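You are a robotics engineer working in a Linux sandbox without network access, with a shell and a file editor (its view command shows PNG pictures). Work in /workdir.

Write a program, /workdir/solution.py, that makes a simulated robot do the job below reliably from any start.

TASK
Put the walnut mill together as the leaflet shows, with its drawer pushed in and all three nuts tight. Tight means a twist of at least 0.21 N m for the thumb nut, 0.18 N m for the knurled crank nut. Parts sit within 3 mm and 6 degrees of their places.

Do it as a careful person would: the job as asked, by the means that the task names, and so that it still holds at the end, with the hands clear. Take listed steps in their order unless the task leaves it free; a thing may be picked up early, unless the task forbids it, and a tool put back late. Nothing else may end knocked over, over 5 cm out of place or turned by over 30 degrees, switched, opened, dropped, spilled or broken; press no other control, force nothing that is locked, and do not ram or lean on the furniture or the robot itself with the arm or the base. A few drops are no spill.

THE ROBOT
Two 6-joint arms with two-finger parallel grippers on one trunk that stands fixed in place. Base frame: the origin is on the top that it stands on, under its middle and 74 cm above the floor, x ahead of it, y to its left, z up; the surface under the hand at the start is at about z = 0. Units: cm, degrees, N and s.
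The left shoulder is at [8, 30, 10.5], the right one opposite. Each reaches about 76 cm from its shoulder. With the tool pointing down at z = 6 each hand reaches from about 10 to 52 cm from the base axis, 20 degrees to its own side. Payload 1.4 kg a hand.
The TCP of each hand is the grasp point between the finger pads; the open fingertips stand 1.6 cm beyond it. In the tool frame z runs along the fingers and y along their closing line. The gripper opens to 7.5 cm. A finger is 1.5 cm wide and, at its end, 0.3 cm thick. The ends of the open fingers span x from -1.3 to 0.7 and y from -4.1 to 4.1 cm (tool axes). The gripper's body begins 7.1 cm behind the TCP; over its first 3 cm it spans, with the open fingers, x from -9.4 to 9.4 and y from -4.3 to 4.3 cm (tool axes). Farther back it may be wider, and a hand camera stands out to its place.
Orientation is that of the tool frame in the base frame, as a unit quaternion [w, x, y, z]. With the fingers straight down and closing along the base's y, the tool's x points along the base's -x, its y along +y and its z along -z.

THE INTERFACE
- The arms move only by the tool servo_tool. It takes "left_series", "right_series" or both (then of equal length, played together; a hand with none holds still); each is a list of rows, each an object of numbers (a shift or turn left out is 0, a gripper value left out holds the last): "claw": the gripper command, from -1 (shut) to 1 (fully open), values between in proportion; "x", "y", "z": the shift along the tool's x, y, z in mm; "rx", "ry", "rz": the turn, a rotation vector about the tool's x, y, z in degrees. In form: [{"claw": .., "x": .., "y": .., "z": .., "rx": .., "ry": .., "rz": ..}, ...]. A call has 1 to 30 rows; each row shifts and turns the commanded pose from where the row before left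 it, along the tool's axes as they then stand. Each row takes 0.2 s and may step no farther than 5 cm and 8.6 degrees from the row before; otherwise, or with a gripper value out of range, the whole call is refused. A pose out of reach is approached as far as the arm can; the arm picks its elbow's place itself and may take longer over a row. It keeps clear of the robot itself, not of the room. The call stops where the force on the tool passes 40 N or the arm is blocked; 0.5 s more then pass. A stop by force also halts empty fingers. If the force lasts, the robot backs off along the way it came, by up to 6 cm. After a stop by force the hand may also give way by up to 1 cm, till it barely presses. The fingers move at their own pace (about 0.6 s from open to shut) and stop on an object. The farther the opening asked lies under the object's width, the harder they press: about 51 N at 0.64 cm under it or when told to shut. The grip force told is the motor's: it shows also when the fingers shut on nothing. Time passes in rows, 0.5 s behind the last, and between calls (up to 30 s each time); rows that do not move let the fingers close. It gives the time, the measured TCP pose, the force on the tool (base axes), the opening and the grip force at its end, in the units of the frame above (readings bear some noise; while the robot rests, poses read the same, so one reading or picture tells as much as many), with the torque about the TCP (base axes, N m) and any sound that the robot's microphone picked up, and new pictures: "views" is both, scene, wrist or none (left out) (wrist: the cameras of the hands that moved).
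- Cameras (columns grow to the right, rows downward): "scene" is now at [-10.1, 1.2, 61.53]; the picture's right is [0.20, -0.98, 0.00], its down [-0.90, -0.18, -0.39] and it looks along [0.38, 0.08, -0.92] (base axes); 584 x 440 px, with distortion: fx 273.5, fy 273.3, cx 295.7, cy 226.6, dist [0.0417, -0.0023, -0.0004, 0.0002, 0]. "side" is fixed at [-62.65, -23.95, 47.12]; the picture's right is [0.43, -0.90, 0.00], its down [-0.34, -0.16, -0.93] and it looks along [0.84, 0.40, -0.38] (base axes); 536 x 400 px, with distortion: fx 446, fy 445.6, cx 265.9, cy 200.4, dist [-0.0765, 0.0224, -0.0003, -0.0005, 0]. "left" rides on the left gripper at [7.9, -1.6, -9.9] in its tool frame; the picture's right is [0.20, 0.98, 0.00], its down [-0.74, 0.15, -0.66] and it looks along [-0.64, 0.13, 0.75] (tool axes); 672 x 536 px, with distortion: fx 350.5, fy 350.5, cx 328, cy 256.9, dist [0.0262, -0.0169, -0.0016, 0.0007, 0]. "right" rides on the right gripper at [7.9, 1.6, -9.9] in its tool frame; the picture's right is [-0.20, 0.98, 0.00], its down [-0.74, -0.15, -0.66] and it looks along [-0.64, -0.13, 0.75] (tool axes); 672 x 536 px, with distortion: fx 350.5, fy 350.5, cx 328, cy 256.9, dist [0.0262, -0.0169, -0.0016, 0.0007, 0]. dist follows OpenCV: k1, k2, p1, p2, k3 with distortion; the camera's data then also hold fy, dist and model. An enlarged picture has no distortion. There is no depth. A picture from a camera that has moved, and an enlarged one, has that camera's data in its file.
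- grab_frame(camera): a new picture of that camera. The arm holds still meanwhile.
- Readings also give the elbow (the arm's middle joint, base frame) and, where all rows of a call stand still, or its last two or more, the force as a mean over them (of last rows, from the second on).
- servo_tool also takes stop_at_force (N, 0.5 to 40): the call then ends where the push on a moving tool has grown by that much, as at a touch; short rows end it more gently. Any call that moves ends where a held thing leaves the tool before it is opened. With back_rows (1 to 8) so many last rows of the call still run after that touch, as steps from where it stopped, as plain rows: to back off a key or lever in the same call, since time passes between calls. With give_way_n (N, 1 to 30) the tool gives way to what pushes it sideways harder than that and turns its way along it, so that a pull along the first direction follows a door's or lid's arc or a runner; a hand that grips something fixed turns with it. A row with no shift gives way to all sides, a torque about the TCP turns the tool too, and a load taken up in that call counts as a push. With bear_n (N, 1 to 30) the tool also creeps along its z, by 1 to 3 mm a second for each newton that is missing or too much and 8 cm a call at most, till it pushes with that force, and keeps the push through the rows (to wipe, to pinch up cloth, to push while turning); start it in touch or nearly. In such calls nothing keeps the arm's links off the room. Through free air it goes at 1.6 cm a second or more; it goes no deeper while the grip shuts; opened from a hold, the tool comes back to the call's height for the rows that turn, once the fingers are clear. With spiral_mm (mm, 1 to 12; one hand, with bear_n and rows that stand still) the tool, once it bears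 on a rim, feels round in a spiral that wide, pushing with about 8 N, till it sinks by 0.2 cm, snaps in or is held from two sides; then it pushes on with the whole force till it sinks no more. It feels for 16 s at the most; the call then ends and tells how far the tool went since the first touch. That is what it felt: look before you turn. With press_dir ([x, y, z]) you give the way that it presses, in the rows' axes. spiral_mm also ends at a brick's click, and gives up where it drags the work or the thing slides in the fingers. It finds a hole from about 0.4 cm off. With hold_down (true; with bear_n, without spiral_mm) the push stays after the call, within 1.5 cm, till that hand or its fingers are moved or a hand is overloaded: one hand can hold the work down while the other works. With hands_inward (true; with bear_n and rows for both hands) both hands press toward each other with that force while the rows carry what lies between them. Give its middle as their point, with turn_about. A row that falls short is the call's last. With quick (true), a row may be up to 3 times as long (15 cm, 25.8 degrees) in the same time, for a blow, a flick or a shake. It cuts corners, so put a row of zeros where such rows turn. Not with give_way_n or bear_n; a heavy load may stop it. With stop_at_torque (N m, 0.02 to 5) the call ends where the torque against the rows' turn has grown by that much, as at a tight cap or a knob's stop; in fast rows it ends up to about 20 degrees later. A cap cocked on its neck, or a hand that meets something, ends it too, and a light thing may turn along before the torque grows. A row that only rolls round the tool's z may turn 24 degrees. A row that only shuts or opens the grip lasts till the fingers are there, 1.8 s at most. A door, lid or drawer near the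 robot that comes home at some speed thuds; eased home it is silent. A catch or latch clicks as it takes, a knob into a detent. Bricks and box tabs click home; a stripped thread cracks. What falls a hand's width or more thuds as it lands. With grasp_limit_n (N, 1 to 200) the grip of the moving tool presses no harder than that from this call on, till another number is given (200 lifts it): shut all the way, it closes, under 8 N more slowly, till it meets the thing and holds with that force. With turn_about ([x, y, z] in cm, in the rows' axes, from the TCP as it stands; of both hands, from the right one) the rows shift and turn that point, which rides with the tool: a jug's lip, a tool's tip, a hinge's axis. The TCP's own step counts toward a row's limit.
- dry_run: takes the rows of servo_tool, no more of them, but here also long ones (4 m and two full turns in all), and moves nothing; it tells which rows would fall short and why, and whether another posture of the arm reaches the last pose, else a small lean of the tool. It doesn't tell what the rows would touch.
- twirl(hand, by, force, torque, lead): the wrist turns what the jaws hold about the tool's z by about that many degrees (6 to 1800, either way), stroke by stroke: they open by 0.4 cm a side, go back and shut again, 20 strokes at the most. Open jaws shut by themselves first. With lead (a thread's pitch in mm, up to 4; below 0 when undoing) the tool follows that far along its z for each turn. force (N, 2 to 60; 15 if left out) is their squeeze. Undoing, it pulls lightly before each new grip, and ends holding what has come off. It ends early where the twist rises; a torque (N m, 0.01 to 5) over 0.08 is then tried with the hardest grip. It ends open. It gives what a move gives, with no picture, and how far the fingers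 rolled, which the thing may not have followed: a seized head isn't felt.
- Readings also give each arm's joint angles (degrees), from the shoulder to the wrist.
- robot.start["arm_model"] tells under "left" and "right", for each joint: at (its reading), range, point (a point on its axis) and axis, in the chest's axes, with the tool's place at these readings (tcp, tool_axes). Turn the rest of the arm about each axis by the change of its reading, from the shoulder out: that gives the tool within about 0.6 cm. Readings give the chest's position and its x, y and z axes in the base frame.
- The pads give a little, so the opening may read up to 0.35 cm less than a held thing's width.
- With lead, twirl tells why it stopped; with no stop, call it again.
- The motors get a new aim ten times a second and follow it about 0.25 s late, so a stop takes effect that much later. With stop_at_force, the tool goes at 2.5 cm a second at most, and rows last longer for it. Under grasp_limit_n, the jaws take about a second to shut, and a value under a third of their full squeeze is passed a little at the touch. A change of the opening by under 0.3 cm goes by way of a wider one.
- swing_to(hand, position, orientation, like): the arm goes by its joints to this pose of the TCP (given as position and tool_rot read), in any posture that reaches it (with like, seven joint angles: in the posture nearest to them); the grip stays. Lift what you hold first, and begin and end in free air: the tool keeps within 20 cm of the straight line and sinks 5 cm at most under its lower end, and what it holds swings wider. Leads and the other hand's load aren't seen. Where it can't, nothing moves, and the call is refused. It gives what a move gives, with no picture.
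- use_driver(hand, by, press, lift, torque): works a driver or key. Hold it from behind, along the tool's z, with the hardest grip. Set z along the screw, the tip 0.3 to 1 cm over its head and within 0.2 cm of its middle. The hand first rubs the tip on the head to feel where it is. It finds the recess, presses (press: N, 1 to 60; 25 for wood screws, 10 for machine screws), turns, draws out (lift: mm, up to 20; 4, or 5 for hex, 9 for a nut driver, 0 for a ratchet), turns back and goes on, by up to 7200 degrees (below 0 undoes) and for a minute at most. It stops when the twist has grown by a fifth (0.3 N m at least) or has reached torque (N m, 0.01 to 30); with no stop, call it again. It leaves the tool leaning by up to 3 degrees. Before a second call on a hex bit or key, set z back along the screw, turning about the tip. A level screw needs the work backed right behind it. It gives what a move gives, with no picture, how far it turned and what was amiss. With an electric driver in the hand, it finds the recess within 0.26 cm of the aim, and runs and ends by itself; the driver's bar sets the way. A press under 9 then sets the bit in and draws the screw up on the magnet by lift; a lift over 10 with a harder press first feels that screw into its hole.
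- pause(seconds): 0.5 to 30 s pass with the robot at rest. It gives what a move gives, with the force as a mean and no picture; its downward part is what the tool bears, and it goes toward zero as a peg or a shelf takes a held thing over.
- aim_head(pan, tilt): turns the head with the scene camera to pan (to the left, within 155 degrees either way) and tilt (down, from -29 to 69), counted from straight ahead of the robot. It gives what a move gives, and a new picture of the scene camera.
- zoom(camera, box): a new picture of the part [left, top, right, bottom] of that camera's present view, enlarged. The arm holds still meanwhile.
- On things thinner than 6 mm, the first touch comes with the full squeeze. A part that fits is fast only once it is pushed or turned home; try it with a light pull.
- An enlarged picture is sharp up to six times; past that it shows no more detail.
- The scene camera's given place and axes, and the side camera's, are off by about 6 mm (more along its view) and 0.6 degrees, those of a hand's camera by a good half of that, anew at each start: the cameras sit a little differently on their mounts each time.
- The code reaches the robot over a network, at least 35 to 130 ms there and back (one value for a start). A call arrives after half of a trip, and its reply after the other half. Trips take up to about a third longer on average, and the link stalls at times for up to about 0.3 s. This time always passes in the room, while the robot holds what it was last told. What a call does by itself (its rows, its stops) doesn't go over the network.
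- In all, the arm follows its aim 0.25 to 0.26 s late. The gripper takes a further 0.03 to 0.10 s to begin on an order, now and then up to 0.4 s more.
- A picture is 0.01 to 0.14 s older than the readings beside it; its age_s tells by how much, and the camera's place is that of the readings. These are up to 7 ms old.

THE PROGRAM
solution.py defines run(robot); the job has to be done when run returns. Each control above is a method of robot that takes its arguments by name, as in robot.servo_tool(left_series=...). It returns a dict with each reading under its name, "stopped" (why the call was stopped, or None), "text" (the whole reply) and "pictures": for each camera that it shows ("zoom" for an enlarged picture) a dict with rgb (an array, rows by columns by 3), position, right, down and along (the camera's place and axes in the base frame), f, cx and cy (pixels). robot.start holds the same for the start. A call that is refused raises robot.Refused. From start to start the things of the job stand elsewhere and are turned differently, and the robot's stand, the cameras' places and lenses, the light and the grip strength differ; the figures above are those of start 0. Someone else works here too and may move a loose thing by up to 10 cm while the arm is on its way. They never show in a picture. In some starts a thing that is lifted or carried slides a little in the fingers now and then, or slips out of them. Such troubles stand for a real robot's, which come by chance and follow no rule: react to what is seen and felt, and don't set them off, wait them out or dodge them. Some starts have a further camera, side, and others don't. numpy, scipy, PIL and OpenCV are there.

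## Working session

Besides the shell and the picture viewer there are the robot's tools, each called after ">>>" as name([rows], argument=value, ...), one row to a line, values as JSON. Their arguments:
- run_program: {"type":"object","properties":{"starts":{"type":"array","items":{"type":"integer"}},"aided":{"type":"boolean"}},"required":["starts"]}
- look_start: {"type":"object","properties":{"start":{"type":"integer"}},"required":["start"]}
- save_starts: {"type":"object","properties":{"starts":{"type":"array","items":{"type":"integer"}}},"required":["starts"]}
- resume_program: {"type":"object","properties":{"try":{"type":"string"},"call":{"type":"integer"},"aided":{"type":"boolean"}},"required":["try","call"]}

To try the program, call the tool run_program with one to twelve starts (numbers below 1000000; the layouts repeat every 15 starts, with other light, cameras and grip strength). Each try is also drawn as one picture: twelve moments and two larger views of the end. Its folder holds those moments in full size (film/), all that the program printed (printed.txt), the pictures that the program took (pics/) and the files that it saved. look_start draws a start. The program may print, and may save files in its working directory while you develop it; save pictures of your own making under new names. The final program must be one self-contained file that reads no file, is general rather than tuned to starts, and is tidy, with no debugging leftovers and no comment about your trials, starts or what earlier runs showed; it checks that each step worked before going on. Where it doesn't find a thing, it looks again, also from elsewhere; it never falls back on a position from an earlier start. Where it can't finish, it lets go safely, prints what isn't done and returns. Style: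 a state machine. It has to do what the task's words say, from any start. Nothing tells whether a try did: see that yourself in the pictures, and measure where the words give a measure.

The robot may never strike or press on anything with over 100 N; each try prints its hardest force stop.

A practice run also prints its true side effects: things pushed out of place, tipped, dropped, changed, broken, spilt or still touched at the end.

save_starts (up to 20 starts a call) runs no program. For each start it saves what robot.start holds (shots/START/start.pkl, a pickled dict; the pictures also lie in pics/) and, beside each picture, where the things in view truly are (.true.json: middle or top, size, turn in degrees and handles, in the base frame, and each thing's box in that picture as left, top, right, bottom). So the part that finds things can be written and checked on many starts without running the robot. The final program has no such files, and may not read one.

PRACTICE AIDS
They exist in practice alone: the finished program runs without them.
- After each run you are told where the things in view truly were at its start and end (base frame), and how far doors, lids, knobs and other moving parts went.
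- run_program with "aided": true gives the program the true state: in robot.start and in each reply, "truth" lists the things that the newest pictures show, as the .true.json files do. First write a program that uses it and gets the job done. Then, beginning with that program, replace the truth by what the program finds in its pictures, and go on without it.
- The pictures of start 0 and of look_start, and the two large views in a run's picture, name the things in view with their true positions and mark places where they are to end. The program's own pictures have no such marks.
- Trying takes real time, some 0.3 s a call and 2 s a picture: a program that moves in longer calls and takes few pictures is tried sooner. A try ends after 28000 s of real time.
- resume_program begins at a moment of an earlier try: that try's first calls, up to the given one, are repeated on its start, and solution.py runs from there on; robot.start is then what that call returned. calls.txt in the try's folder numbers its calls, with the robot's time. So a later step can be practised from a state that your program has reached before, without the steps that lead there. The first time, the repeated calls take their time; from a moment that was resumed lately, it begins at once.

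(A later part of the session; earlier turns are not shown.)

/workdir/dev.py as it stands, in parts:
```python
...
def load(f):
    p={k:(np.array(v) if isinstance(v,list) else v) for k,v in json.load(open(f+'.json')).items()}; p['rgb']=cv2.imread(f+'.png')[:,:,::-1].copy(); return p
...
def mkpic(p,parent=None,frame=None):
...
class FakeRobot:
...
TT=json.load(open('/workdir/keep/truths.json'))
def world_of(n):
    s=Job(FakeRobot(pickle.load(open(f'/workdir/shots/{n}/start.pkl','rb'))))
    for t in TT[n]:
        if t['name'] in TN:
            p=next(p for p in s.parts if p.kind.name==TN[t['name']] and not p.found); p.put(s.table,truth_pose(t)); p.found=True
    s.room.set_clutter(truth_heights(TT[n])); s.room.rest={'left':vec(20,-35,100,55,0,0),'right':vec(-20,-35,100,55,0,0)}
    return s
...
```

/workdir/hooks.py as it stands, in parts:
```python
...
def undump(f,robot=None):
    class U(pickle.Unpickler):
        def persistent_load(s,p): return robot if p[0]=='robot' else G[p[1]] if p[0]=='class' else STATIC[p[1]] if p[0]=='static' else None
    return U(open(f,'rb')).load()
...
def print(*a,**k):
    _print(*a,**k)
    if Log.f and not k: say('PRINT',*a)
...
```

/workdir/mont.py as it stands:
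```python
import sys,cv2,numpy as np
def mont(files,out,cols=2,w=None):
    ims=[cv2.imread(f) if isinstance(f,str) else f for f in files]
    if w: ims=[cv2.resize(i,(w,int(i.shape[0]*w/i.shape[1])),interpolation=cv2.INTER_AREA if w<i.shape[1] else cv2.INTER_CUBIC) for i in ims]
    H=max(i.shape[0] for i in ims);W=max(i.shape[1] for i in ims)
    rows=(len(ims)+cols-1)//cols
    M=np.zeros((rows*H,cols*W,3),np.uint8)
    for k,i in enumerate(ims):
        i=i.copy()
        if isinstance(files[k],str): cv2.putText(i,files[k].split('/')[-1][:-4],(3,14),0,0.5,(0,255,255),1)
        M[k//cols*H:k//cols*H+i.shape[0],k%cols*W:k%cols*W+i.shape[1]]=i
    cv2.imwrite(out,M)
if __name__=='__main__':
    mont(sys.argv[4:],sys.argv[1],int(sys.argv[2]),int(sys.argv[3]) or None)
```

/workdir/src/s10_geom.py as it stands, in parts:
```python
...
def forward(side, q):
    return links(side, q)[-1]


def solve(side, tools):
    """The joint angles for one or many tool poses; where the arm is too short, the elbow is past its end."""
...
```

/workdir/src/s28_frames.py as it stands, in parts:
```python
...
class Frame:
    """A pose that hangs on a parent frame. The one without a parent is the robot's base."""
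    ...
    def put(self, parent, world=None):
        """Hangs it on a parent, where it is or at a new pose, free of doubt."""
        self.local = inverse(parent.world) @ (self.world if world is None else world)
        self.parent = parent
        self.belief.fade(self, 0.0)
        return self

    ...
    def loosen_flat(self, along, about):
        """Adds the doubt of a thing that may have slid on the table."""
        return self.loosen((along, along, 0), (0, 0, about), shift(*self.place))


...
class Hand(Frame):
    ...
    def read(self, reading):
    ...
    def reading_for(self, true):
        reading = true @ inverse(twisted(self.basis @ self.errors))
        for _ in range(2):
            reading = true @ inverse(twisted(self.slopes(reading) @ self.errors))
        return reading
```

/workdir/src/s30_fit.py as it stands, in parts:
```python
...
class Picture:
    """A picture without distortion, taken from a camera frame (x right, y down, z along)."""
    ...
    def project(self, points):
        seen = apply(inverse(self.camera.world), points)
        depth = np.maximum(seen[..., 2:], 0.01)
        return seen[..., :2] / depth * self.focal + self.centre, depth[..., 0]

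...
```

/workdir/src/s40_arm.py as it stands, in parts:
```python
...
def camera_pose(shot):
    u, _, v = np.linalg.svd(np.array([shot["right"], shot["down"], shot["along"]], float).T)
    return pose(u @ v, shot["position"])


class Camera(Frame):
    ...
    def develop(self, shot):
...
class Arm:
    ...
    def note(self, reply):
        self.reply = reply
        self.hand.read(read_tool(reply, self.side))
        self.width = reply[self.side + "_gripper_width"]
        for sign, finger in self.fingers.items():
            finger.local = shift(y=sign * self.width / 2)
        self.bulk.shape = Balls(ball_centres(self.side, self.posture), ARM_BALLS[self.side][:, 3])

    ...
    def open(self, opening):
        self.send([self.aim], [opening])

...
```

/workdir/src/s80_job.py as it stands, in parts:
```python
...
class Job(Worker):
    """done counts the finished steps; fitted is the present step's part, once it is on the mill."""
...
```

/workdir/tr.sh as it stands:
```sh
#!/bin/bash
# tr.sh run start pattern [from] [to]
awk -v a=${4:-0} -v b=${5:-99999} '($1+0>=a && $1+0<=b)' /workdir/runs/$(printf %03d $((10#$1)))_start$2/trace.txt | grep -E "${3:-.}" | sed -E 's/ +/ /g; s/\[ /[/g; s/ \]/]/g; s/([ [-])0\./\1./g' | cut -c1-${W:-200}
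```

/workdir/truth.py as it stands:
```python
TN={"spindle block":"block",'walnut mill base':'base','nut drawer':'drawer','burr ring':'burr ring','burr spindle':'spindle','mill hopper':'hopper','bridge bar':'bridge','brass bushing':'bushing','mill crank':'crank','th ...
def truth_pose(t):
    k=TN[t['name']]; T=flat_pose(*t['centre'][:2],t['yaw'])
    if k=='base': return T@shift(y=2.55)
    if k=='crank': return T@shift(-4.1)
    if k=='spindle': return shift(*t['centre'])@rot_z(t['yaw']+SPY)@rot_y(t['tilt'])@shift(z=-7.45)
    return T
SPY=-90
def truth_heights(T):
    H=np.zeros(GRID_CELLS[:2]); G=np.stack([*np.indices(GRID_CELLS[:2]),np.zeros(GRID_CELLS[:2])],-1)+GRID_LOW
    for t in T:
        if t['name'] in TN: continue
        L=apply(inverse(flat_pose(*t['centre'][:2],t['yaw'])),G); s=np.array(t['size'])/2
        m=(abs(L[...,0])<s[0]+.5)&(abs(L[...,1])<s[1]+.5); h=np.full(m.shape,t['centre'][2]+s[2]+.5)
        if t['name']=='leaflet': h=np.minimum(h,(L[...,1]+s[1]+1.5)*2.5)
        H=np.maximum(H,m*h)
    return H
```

```bash
cd /workdir; W=230 ./tr.sh 18 25 '.' 187 213 | sed -E 's/Tz [-0-9.]+//; s/ F \[[^]]*\]//' | grep -v 'move<settle';  python3 mont.py /tmp/m.jpg 1 1600 runs/018_start25/look/0212.jpg; cat > /tmp/y.py <<'E'
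exec(open('/workdir/dev.py').read())
for f in sorted(glob.glob('runs/01[78]_start*/ck/*end.pkl')):
    try: s,_=undump(f)
    except Exception as e: continue
    for a in s.arms.values():
        h=a.hand; o=''
        for q in ([0,20,60,60,0,0],[0,0,130,10,0,0]):
            T=forward(a.side,q); R=h.reading_for(T); o+=f' dpos {(T-R)[:3,3].round(1)} dq {(solve(a.side,R)-q).round().astype(int)}'
        print(f[5:16],a.side[0],o)
E
python3 /tmp/y.py
```

```text
187 LOOK True 7 drawer=0.54 .5/0.6/0.5 dhand [-.11 -.31 -.02] dlocal [-.01 -.1 -.09 -.5 .01 .21] true-est [-.08 -.11 .1] tilt 0/0.4
189 press<pass_gate l 7 pad [43.38 20.63 5.34] lag [.23 -.14 -.2] w 1.12  off [5.74 -3.02 .17] rot [-.15 .36 .35]
190 press<lower l 5 pad [43.32 20.49 5.35] lag [.27 -.16 .29] w 1.12  off [5.7 -3.15 .16] rot [-.21 .05 .08]
191 relax<let_go l 4 pad [43.35 20.47 5.5] lag [.03 -.03 .15] w 3.72  
192 move<let_go l 7 pad [43.32 20.34 11.12] lag [.15 .1 -.39] w 3.72  
195 LOOK True 4 drawer=0.61 .6/0.7/0.5 dhand [.08 .08 -.03] dlocal [.05 -.62 -.23 .47 -.5 -.01] true-est [-.15 -.13 .2] tilt 0/0.5
195 STATE choose drawer t=353 cpu=30 
195 STATE push drawer t=353 cpu=30 
196 move<travel r 22 pad [30.89 -38.75 31.97] lag [.29 .2 .18] w 7.5  
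197 move<travel l 17 pad [47.14 18.73 10.51] lag [-.21 -.22 .34] w .0  
199 LOOK True 1 drawer=0.79 base=0.79 .9/0.7 dhand [-.12 .12 .] dlocal [.03 .05 .08 .09 .15 -.08] true-est [-.07 -.18 .12] tilt 0/0.5
200 move<reach l 6 pad [47.59 18.62 6.36] lag [.15 .13 .33] w .0  
202 LOOK True 1 drawer=0.72 base=0.74 .9/0.6 dhand [-. .03 -.03] dlocal [-. .01 .03 -.11 -.08 -.01] true-est [-.05 -.18 .09] tilt 0/0.5
203 move<reach l 3 pad [47.36 18.37 3.74] lag [-.1 .08 -.55] w .0  
206 press<push l 30 pad [40.75 22.07 4.61] lag [1.05 -.47 .27] w .0  
207 press<push l 8 pad [41.42 21.77 4.87] lag [-.02 .1 .28] w .0  
208 relax<let_go l 4 pad [41.59 21.87 4.88] lag [.17 .1 .01] w .0  
209 move<let_go l 7 pad [41.09 22.31 10.58] lag [-.15 -.24 -.25] w .0  
210 open<push l 1 pad [41.09 22.33 10.63] lag [. .02 .05] w 3.0  
212 LOOK False 4 drawer=0.00 .0/0.0 dhand [-.07 -.09 -.04] dlocal [. -. . -. . -.] true-est [.09 -.11 .02] tilt 0/0.5
212 PRINT push: the drawer did not go where it was pushed
212 STATE recover drawer t=383 cpu=32 
213 relax<let_go l 4 pad [41.12 22.19 10.79] lag [.09 -.04 .2] w 4.5  
017_start0/ l  dpos [-0.4  0.2  1. ] dq [ 0  5 -6  5  0 -2] dpos [-0.3  0.3  1. ] dq [ 0  4 -3  3  0 -2]
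017_start0/ r  dpos [-0.2 -0.3 -0. ] dq [ 0 -1  1 -2  0  3] dpos [-0.3 -0.1 -0.2] dq [ 0  0  0 -1  0  3]
017_start11 l  dpos [-0.4  0.3  0.8] dq [ 0  4 -4  3  1 -1] dpos [-0.4  0.3  0.8] dq [ 0  3 -3  2  1 -1]
017_start11 r  dpos [-0.3 -0.1  0.2] dq [-1  1 -1  0 -1  2] dpos [-0.5 -0.   0.2] dq [-1  1 -1  0 -1  2]
017_start3/ l  dpos [-0.2  0.1 -0.4] dq [ 0 -1  1 -2 -1  0] dpos [-0.2  0.1 -0.5] dq [-1 -1  0 -1 -1  0]
017_start3/ r  dpos [-0.3 -0.5 -0.9] dq [ 1 -3  4 -5  0  0] dpos [-0.8 -0.7 -0.9] dq [ 1 -1  1 -3  0  0]
017_start7/ l  dpos [-0.2  0.  -0.2] dq [ 0  0  0 -1 -1  0] dpos [-0.   0.1 -0.3] dq [-1 -1  0  0 -1  0]
017_start7/ r  dpos [-0.3 -0.5  1.7] dq [ 1  7 -8  8  2  3] dpos [-0.3 -0.3  1.4] dq [ 1  6 -6  6  2  3]
018_start21 l  dpos [-0.2 -0.  -1.1] dq [-1 -3  4 -5 -1  2] dpos [-0.1  0.1 -1.1] dq [-1 -3  3 -4 -1  2]
018_start21 r  dpos [-0.4 -0.3  0.7] dq [ 0  3 -4  3  1  3] dpos [-0.2 -0.2  0.9] dq [ 0  3 -2  2  1  4]
018_start22 l  dpos [-0.2 -0.  -0.1] dq [ 0  0  1 -1 -1  0] dpos [-0.1  0.  -0.2] dq [-1  0  0 -1 -1  0]
018_start22 r  dpos [-0.4 -0.5  1.7] dq [ 1  7 -8  7  2  3] dpos [-0.6 -0.3  1.7] dq [ 1  7 -6  5  2  3]
018_start25 l  dpos [-0.2  0.2 -0.2] dq [ 1 -2  3 -3  2 -1] dpos [-0.3  0.4 -0.3] dq [ 0 -1  1 -2  2 -1]
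018_start25 r  dpos [-0.3 -0.6 -0.8] dq [ 0 -1  1 -2 -1  1] dpos [-0.5 -0.7 -0.5] dq [ 1 -1  0 -2 -1  2]
018_start29 l  dpos [ 0.2  0.1 -1.5] dq [-1 -5  6 -7 -2  1] dpos [-0.1  0.1 -1.6] dq [-1 -4  3 -4 -2  1]
018_start29 r  dpos [-0.7  0.2  1.1] dq [ 0  4 -4  3  0 -3] dpos [-0.4  0.1  0.9] dq [ 0  4 -3  2  0 -3]
018_start71 l  dpos [0. 0. 0.] dq [0 0 0 0 0 0] dpos [0. 0. 0.] dq [0 0 0 0 0 0]
018_start71 r  dpos [0. 0. 0.] dq [0 0 0 0 0 0] dpos [0. 0. 0.] dq [0 0 0 0 0 0]
```

View /tmp/m.jpg

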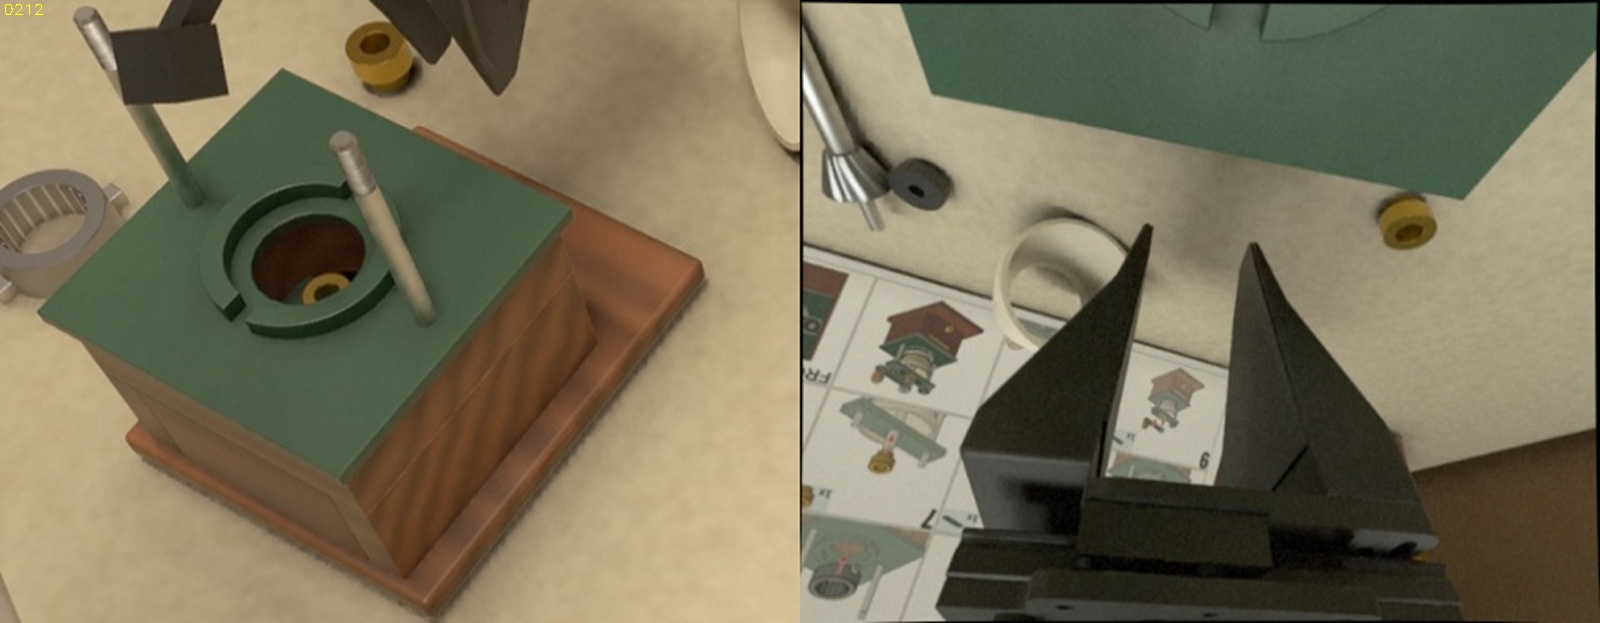

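```bash
cd /workdir; python3 mont.py /tmp/m.jpg 4 480 $(for n in $(seq 0 14); do ls shots/$n/pics/*scene.png | head -1; done); python3 - <<'E'
import json
exec(open('/workdir/truth.py').read().split('def truth_pose')[0])
for n,T in enumerate(json.load(open('/workdir/keep/truths.json'))):
    print(n,sum(t['name'] in TN for t in T),[(t['name'],[round(x) for x in t['centre'][:2]],[round(x) for x in t['size']]) for t in T if t['name'] not in TN])
E
```

```text
0 12 [('bag of walnuts', [17, -42], [14, 5, 19]), ('leaflet', [59, -3], [42, 19, 26]), ('cinnamon tin', [83, 23], [9, 9, 13])]
1 12 [('bag of walnuts', [17, -42], [14, 5, 19]), ('leaflet', [49, -12], [42, 19, 26]), ('cinnamon tin', [83, 23], [9, 9, 13])]
2 12 [('cinnamon tin', [57, 40], [9, 9, 13]), ('bag of walnuts', [57, -53], [14, 5, 19]), ('leaflet', [62, -5], [42, 19, 26])]
3 12 [('bag of walnuts', [17, -42], [14, 5, 19]), ('leaflet', [54, -10], [42, 19, 26]), ('cinnamon tin', [83, 23], [9, 9, 13])]
4 12 [('bag of walnuts', [17, -42], [14, 5, 19]), ('leaflet', [56, -9], [42, 19, 26]), ('cinnamon tin', [83, 23], [9, 9, 13])]
5 12 [('bag of walnuts', [20, -39], [14, 5, 19]), ('leaflet', [57, -9], [42, 19, 26]), ('tea tin', [2, -60], [8, 8, 12])]
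6 12 [('bag of walnuts', [20, -39], [14, 5, 19]), ('leaflet', [57, -10], [42, 19, 26]), ('tea tin', [2, -60], [8, 8, 12])]
7 12 [('bag of walnuts', [20, -39], [14, 5, 19]), ('leaflet', [60, -6], [42, 19, 26]), ('tea tin', [2, -60], [8, 8, 12])]
8 12 [('bag of walnuts', [57, -23], [14, 5, 19]), ('leaflet', [62, 22], [42, 19, 26]), ('tea tin', [59, -50], [8, 8, 12]), ('walnut baklava', [36, -58], [7, 4, 3]), ('chocolate baklava', [43, -58], [7, 4, 3]), ('pistachio baklava', [30, -58], [7, 4, 3])]
9 12 [('bag of walnuts', [17, -42], [14, 5, 19]), ('leaflet', [55, -7], [42, 19, 26]), ('cinnamon tin', [83, 23], [9, 9, 13])]
10 12 [('bag of walnuts', [20, -39], [14, 5, 19]), ('leaflet', [60, -5], [42, 19, 26]), ('tea tin', [2, -60], [8, 8, 12])]
11 12 [('cinnamon tin', [57, 40], [9, 9, 13]), ('bag of walnuts', [57, -53], [14, 5, 19]), ('leaflet', [62, -5], [42, 19, 26])]
12 12 [('bag of walnuts', [17, -42], [14, 5, 19]), ('leaflet', [53, -14], [42, 19, 26]), ('cinnamon tin', [83, 23], [9, 9, 13])]
13 12 [('leaflet', [34, 35], [42, 19, 26]), ('cinnamon tin', [-10, 27], [9, 9, 13])]
14 12 [('bag of walnuts', [57, -23], [14, 5, 19]), ('chocolate baklava', [43, -58], [7, 4, 3]), ('pistachio baklava', [23, -58], [7, 4, 3]), ('baklava tray', [33, -66], [27, 30, 1]), ('pistachio baklava', [30, -58], [7, 4, 3]), ('walnut baklava', [36, -58], [7, 4, 3])]
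```

View /tmp/m.jpg

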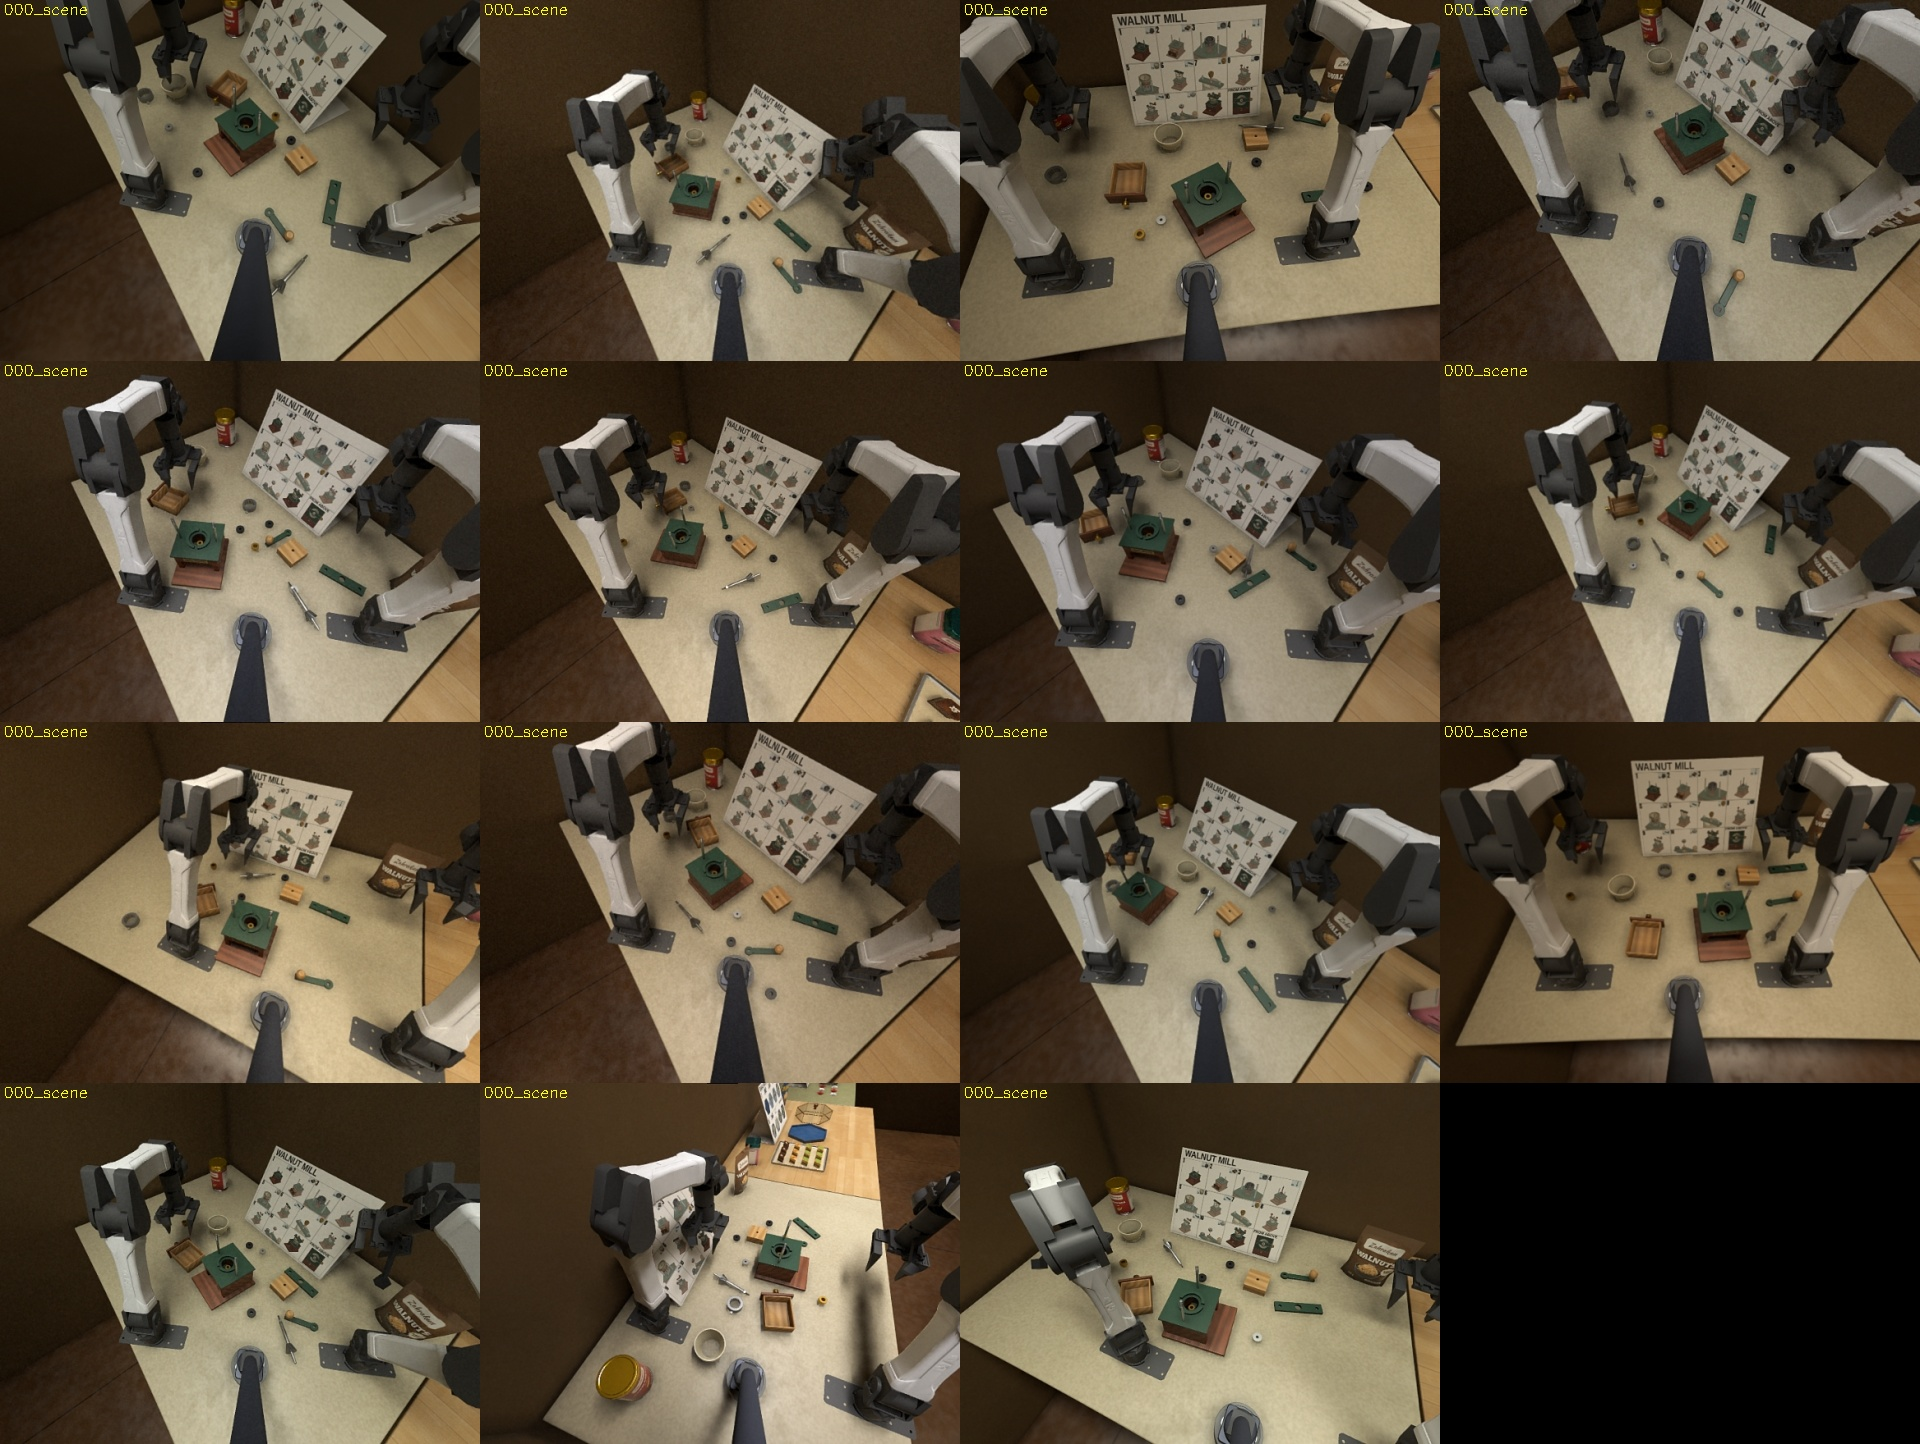

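```bash
cd /workdir; cat ortho.py | head -40; sed -n '/^def run/,$p' runs/009_start0/solution.py | head -50; cat > /tmp/y.py <<'E'
exec(open('/workdir/dev.py').read())
for tag,cam,r,p in pickle.load(open('runs/009_start0/shots.pkl','rb')): print(tag,cam,p['rgb'].shape,round(p['f']),round(p['cx']),round(p['cy']),np.array(p['position']),np.array(p['along']),'dist' in p)
for n in range(15):
    st=pickle.load(open(f'shots/{n}/start.pkl','rb')); print(n,[(k,p['rgb'].shape[:2],round(p['f'])) for k,p in st['pictures'].items()],np.array(st['pictures']['scene']['position']),st.get('head pan, tilt'),np.array(st['left_position']).round(),np.array(st['right_position']).round())
E
python3 /tmp/y.py
```

```text
exec(open('src/s10_geom.py').read())
import pickle
from mont import mont
def prj(p,X):
    d=np.asarray(X,float)-p['position']
    x=d@p['right']/(d@p['along']);y=d@p['down']/(d@p['along'])
    if 'dist' in p:
        k=p['dist'];r2=x*x+y*y;s=1+k[0]*r2+k[1]*r2*r2
        x,y=x*s+2*k[2]*x*y+k[3]*(r2+2*x*x),y*s+k[2]*(r2+2*y*y)+2*k[3]*x*y
    return np.stack([p['f']*x+p['cx'],p.get('fy',p['f'])*y+p['cy']],-1)
def plane(p,O,U,V,ur,vr,k=60,gam=.6):
    u=np.arange(ur[0],ur[1],1/k);v=np.arange(vr[1],vr[0],-1/k)
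    X=O+u[None,:,None]*U+v[:,None,None]*V
    m=prj(p,X).astype(np.float32)
    im=cv2.remap((255*(p['rgb'][:,:,::-1]/255)**gam).astype(np.uint8),m[...,0],m[...,1],cv2.INTER_CUBIC)
    for a in range(int(ur[0]),int(ur[1])+1):
        for b in range(int(vr[0]),int(vr[1])+1):
            cv2.circle(im,(int((a-ur[0])*k),int((vr[1]-b)*k)),1,(0,0,255),-1)
        cv2.putText(im,str(a),(int((a-ur[0])*k)-4,12),0,.4,(0,255,255))
    for b in range(int(vr[0]),int(vr[1])+1): cv2.putText(im,str(b),(0,int((vr[1]-b)*k)+4),0,.4,(0,255,255))
    return im
import json
def load(f):
    p={k:(np.array(v) if isinstance(v,list) else v) for k,v in json.load(open(f+'.json')).items()}; p['rgb']=cv2.imread(f+'.png')[:,:,::-1].copy(); return p
def run(robot):
    np.set_printoptions(precision=2,suppress=True,linewidth=170)
    L=Log(robot)
    try: main(L)
    finally: L.save()
class Mv:
    def __init__(s,R):
        s.R=R; s.cmd={}
        for side in SIDES:
            T=read_tool(R.start,side)
            s.swing(side,T)
    def swing(s,side,T):
        x,y,z,w=Rotation.from_matrix(T[:3,:3]).as_quat()
        r=s.R.swing_to(hand=side,position=[float(v) for v in T[:3,3]],orientation=[float(v) for v in (w,x,y,z)])
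        s.cmd[side]=T.copy(); return r
    def path(s,side,P,claw=None,**k):
        rows=[];a=s.cmd[side]
        for b in P:
            d,an=gap(a,b); n=max(1,math.ceil(max(d/4.5,an/8)))
            c=a
            for i in range(n):
                e=blend(a,b,(i+1)/n); rows.append(row_between(c,e)); c=e
            a=b
        if claw is not None: rows[0]['claw']=claw
        for i in range(0,len(rows),30):
            r=s.R.servo_tool(**{side+'_series':rows[i:i+30]},**k)
            if r['stopped']: print('STOP',r['stopped']); s.cmd[side]=read_tool(r,side); return r
        s.cmd[side]=a
        return r
    def jgo(s,side,T,**k):
        a=solve(side,s.cmd[side]);b=solve(side,T)
        assert joint_room(side,b)>0,b
        d,an=gap(s.cmd[side],T); n=max(1,math.ceil(max(d/3.5,an/6.5)))
        return s.path(side,[forward(side,a+(b-a)*(i+1)/n) for i in range(n)],**k)
    def line(s,side,T,step=4,**k):
        a=s.cmd[side]; n=max(1,math.ceil(gap(a,T)[0]/step))
        return s.path(side,[blend(a,T,(i+1)/n) for i in range(n)],**k)
def proj(p,X):
    d=np.asarray(X,float)-p['position']
    c=np.array([d@p['right'],d@p['down'],d@p['along']])
    return p['f']*c[0]/c[2]+p['cx'],p['f']*c[1]/c[2]+p['cy'],c[2]
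def main(R):
    out=[]
    for s in SIDES:
        out.append(('fingers',s,R.slim(R.last),R.zoom(camera=s,box=[168,120,504,388])['pictures']['zoom']))
    M=Mv(R)
    for s in SIDES:
        q=solve(s,M.cmd[s]); M.jgo(s,forward(s,vec(q[0],-35,100,55,0,0)))
    p=R.aim_head(pan=0,tilt=60)['pictures']['scene']
    out.append(('whole','scene',R.slim(R.last),p))
fingers left (538, 672, 3) 705 320 274 [32.02 28.08 22.56] [ 0.63  0.13 -0.77] False
fingers right (538, 672, 3) 705 320 274 [ 23.08 -28.03  22.53] [ 0.63 -0.14 -0.77] False
whole scene (440, 584, 3) 274 296 227 [-9.04  0.   62.34] [ 0.5   0.   -0.87] True
tile scene (443, 584, 3) 852 869 597 [-9.04  0.   62.34] [ 0.5   0.   -0.87] False
tile scene (443, 584, 3) 812 294 584 [-9.04  0.   62.34] [ 0.5   0.   -0.87] False
tile scene (443, 584, 3) 856 -282 599 [-9.04  0.   62.34] [ 0.5   0.   -0.87] False
tile scene (443, 584, 3) 857 875 188 [-9.04  0.   62.34] [ 0.5   0.   -0.87] False
tile scene (443, 584, 3) 811 294 189 [-9.04  0.   62.34] [ 0.5   0.   -0.87] False
tile scene (443, 584, 3) 861 -288 187 [-9.04  0.   62.34] [ 0.5   0.   -0.87] False
tile scene (443, 584, 3) 852 868 -215 [-9.04  0.   62.34] [ 0.5   0.   -0.87] False
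tile scene (443, 584, 3) 813 294 -201 [-9.04  0.   62.34] [ 0.5   0.   -0.87] False
tile scene (443, 584, 3) 856 -281 -218 [-9.04  0.   62.34] [ 0.5   0.   -0.87] False
0 [('scene', (440, 584), 274), ('right', (536, 672), 350), ('left', (536, 672), 350), ('side', (400, 536), 446)] [-10.1    1.2   61.53] [11.6, 67.2] [40. 30. 12.] [ 31. -30.  13.]
1 [('scene', (440, 584), 221), ('right', (536, 672), 350), ('left', (536, 672), 350), ('side', (400, 536), 440)] [-8.52  0.73 62.94] [5.6, 55.3] [40. 30. 12.] [ 31. -30.  18.]
2 [('scene', (440, 584), 301), ('right', (536, 672), 350), ('left', (536, 672), 350), ('side', (400, 536), 493)] [-9.12 -0.8  62.33] [-6.6, 60.2] [40. 30. 11.] [ 40. -30.  12.]
3 [('scene', (440, 584), 294), ('right', (536, 672), 350), ('left', (536, 672), 350), ('side', (400, 536), 438)] [-9.65  0.71 61.83] [6.4, 64.5] [40. 30. 12.] [ 30. -24.  12.]
4 [('scene', (440, 584), 258), ('right', (536, 672), 350), ('left', (536, 672), 350), ('side', (400, 536), 446)] [-9.04  1.07 62.43] [8.7, 59.4] [40. 30. 12.] [ 31. -30.  13.]
5 [('scene', (440, 584), 224), ('right', (536, 672), 350), ('left', (536, 672), 350), ('side', (400, 536), 402)] [-8.81  0.36 62.6 ] [2.9, 58.0] [40. 30. 12.] [ 31. -30.  13.]
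6 [('scene', (440, 584), 274), ('right', (536, 672), 350), ('left', (536, 672), 350), ('side', (400, 536), 493)] [-8.49  0.39 62.95] [3.0, 55.2] [40. 30. 11.] [ 30. -30.  13.]
7 [('scene', (440, 584), 226), ('right', (536, 672), 350), ('left', (536, 672), 350), ('side', (400, 536), 427)] [-8.99  1.01 62.47] [8.2, 59.0] [40. 30. 12.] [ 31. -30.  13.]
8 [('scene', (440, 584), 253), ('right', (536, 672), 350), ('left', (536, 672), 350), ('side', (400, 536), 493)] [-9.38  3.13 62.73] [25.3, 56.9] [40. 30. 11.] [ 40. -30.  13.]
9 [('scene', (440, 584), 253), ('right', (536, 672), 350), ('left', (536, 672), 350), ('side', (400, 536), 402)] [-9.56  1.27 61.99] [11.1, 63.1] [40. 30. 12.] [ 31. -30.  12.]
10 [('scene', (440, 584), 235), ('right', (536, 672), 350), ('left', (536, 672), 350), ('side', (400, 536), 381)] [-8.62  0.52 62.82] [4.1, 56.3] [40. 30. 12.] [ 31. -30.  13.]
11 [('scene', (440, 584), 268), ('right', (536, 672), 350), ('left', (536, 672), 350), ('side', (400, 536), 490)] [-8.77 -0.14 62.63] [-1.1, 57.7] [39. 30. 11.] [ 40. -30.  12.]
12 [('scene', (440, 584), 241), ('right', (536, 672), 350), ('left', (536, 672), 350), ('side', (400, 536), 493)] [-8.7   0.83 62.75] [6.5, 56.8] [40. 30. 11.] [ 31. -30.  18.]
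13 [('scene', (440, 584), 247), ('right', (536, 672), 350), ('left', (536, 672), 350), ('side', (400, 536), 493)] [-8.94  2.55 62.94] [19.9, 55.3] [30. 24. 13.] [ 40. -30.  12.]
14 [('scene', (440, 584), 298), ('right', (536, 672), 350), ('left', (536, 672), 350), ('side', (400, 536), 493)] [-8.61  3.3  63.68] [24.1, 49.9] [16. 54. 13.] [ 39. -30.  11.]
```

```bash
cd /workdir; cat > /tmp/y.py <<'E'
exec(open('/workdir/dev.py').read())
def stitch(n):
    S=pickle.load(open(f'runs/009_start{n}/shots.pkl','rb'))
    W=[p for t,c,r,p in S if t=='whole'][0]; tiles=[p for t,c,r,p in S if t=='tile']
    base=Frame(); P=mkpic(W,base); k=3; big=cv2.resize(P.rgb,None,fx=k,fy=k,interpolation=cv2.INTER_CUBIC); ref=big.copy(); f=P.focal*k; c=(P.centre+.5)*k-.5
    for p in tiles:
        s=f/p['f']; M=np.array([[s,0,c[0]-s*p['cx']],[0,s,c[1]-s*p['cy']]])
        w=cv2.warpAffine(p['rgb'],M,big.shape[1::-1],flags=cv2.INTER_CUBIC,borderMode=cv2.BORDER_REPLICATE); m=cv2.warpAffine(np.ones(p['rgb'].shape[:2],np.uint8),M,big.shape[1::-1],flags=0)>0
        g=np.median(ref[m]/(w[m]+.1),axis=0); print(g.round(2),end=' ')
        big[m]=np.clip(w[m]*g,0,255)
    print(); return big
for n in (0,13): cv2.imwrite(f'/tmp/b{n}.png',stitch(n)[...,::-1])
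E
python3 /tmp/y.py
```

```text
[0.83 0.82 0.79] [0.85 0.84 0.84] [0.79 0.78 0.74] [0.85 0.84 0.83] [0.87 0.86 0.85] [0.84 0.84 0.83] [0.84 0.83 0.82] [0.87 0.87 0.86] [0.87 0.86 0.86] 
[1.11 1.11 1.12] [1.11 1.11 1.12] [0.95 0.95 0.95] [1.1  1.11 1.11] [1.1  1.1  1.11] [1.11 1.11 1.12] [1.1 1.1 1.1] [1.09 1.09 1.1 ] [1.09 1.09 1.1 ] 
```

View /tmp/b0.png

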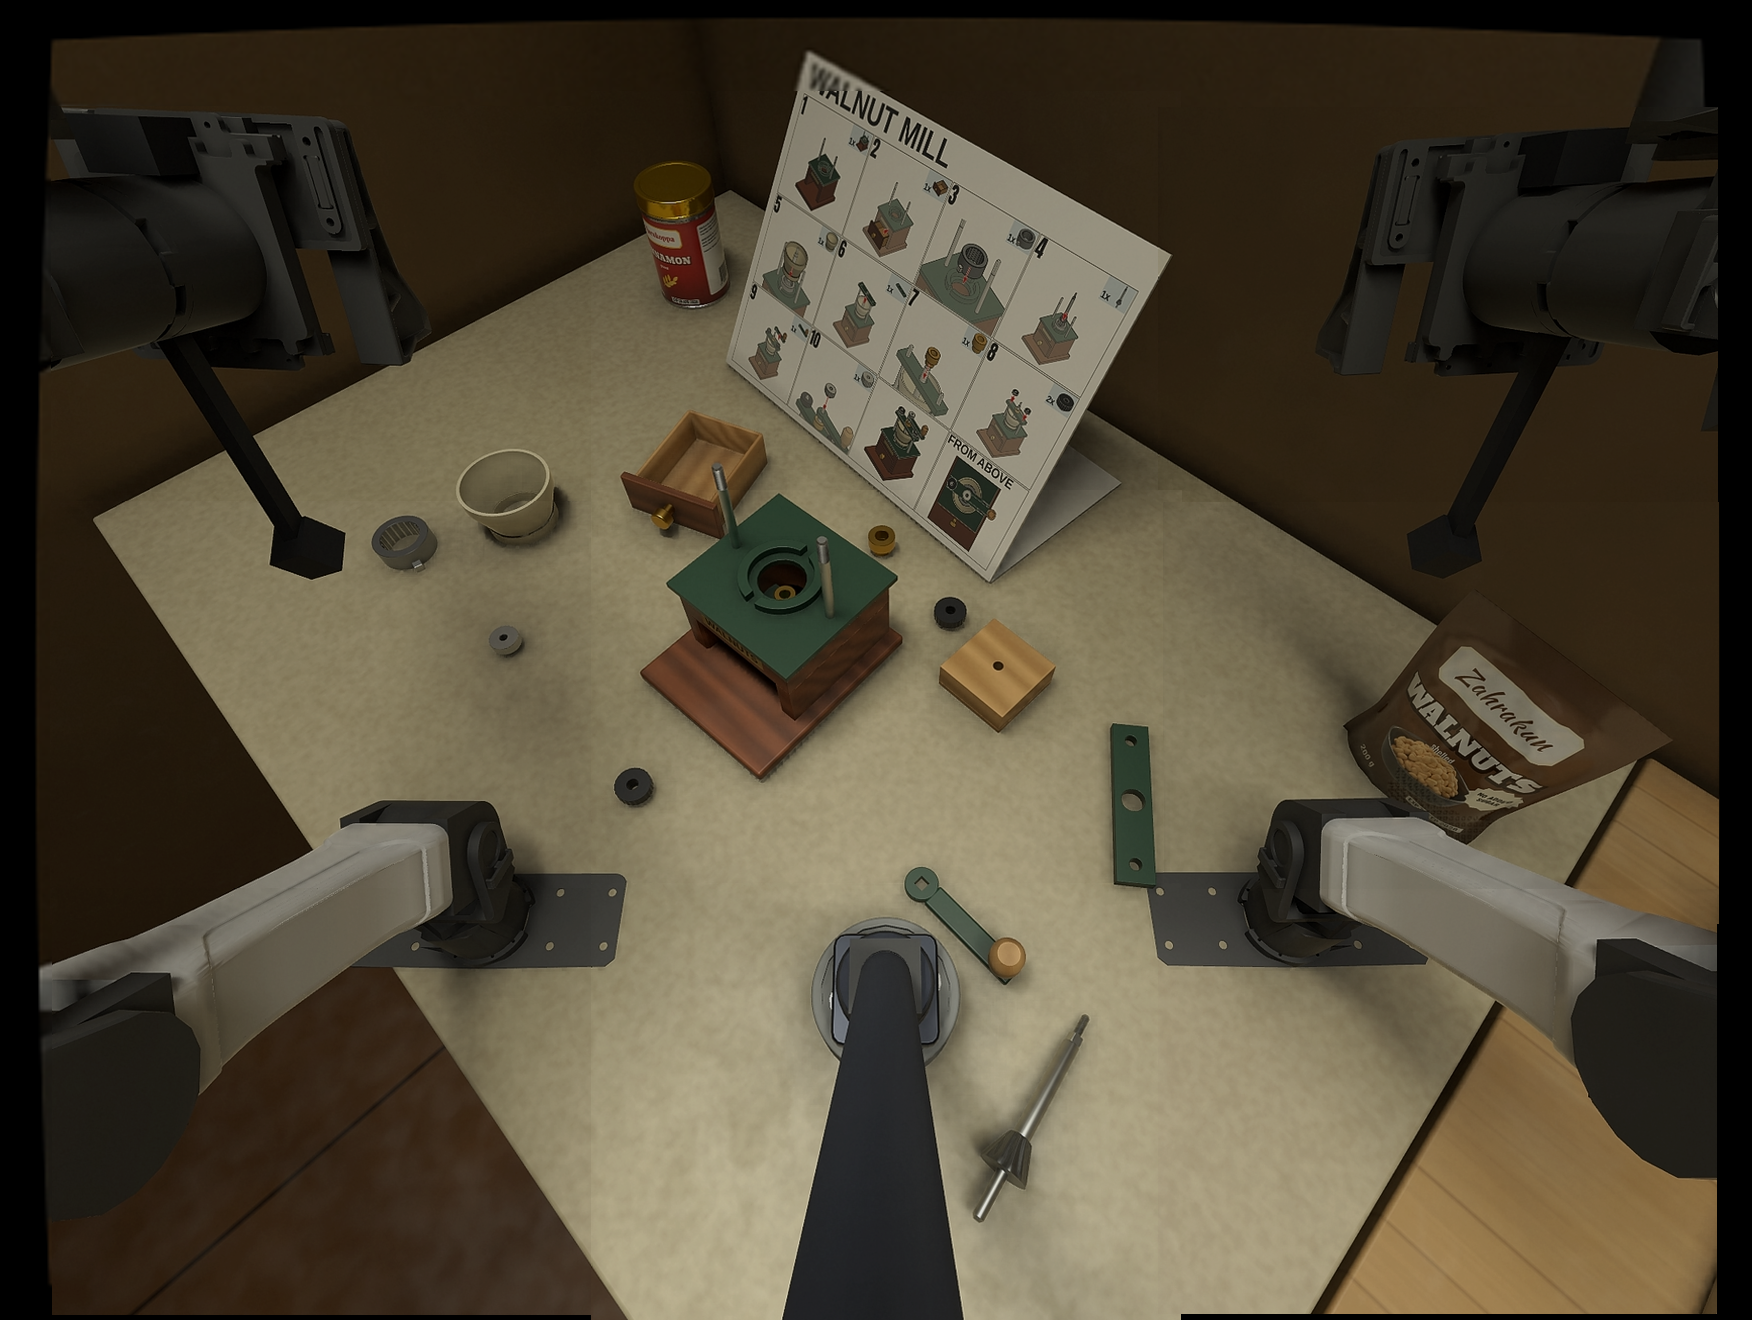

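```bash
cd /workdir; cat >> dev.py <<'E'
def pano(n):
    S=pickle.load(open(f'/workdir/runs/009_start{n}/shots.pkl','rb'))
    r,W=[(r,p) for t,c,r,p in S if t=='whole'][0]; tiles=[p for t,c,r,p in S if t=='tile']
    s=Job(FakeRobot(pickle.load(open(f'/workdir/shots/{n}/start.pkl','rb')))); s.head.local=camera_pose(W)
    for a in s.arms.values(): a.note(r)
    P=s.scene.develop(W); k=3; big=cv2.resize(P.rgb,None,fx=k,fy=k,interpolation=cv2.INTER_CUBIC); ref=big.copy(); f=P.focal*k; c=(P.centre+.5)*k-.5
    for p in tiles:
        z=f/p['f']; M=np.array([[z,0,c[0]-z*p['cx']],[0,z,c[1]-z*p['cy']]])
        w=cv2.warpAffine(p['rgb'],M,big.shape[1::-1],flags=cv2.INTER_CUBIC,borderMode=cv2.BORDER_REPLICATE); m=cv2.warpAffine(np.ones(p['rgb'].shape[:2],np.uint8),M,big.shape[1::-1],flags=0)>0
        big[m]=np.clip(w[m]*np.median(ref[m]/(w[m]+.1),axis=0),0,255)
    return s,Picture(big,f,c,s.scene)
PANOS=(0,1,2,3,4,5,6,7,8,10,13,14)
def put_truth(s,n):
    for t in TT[n%15]:
        if t['name'] in TN:
            p=next(p for p in s.parts if p.kind.name==TN[t['name']] and not p.found); p.put(s.table,truth_pose(t)).loosen_flat(.15,1); p.found=True
E
cat > /tmp/y.py <<'E'
exec(open('/workdir/dev.py').read())
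ims=[]
for n in PANOS:
    s,P=pano(n); g=np.log(cv2.GaussianBlur(cv2.resize(P.rgb,None,fx=1/3,fy=1/3,interpolation=cv2.INTER_AREA).astype(np.float32),(0,0),1)+8)
    c=np.dstack([g[...,0]-g[...,1],g[...,2]-g[...,1],g[...,1]])
    px=P.project(np.array([(x,y,0) for x in range(10,45) for y in range(-20,21)]))[0].astype(int)//3; m=np.median(c[px[:,1],px[:,0]],0); print(n,m)
    c-=m; ims.append(cv2.resize(np.clip(128+np.dstack([c[...,1]*600,c[...,2]*60,c[...,0]*1200]),0,255).astype(np.uint8),(480,362)))
cv2.imwrite('/tmp/m.jpg',np.vstack([np.hstack(ims[k:k+4]) for k in (0,4,8)]))
E
python3 /tmp/y.py
```

```text
0 [ 0.07 -0.26  4.84]
1 [ 0.08 -0.22  4.98]
2 [ 0.11 -0.27  4.74]
3 [ 0.07 -0.21  4.85]
4 [ 0.07 -0.18  5.06]
5 [ 0.11 -0.24  4.98]
6 [ 0.08 -0.18  4.91]
7 [ 0.08 -0.21  4.99]
8 [ 0.12 -0.29  5.04]
10 [ 0.07 -0.21  4.99]
13 [ 0.08 -0.17  5.2 ]
14 [ 0.06 -0.24  5.13]
```

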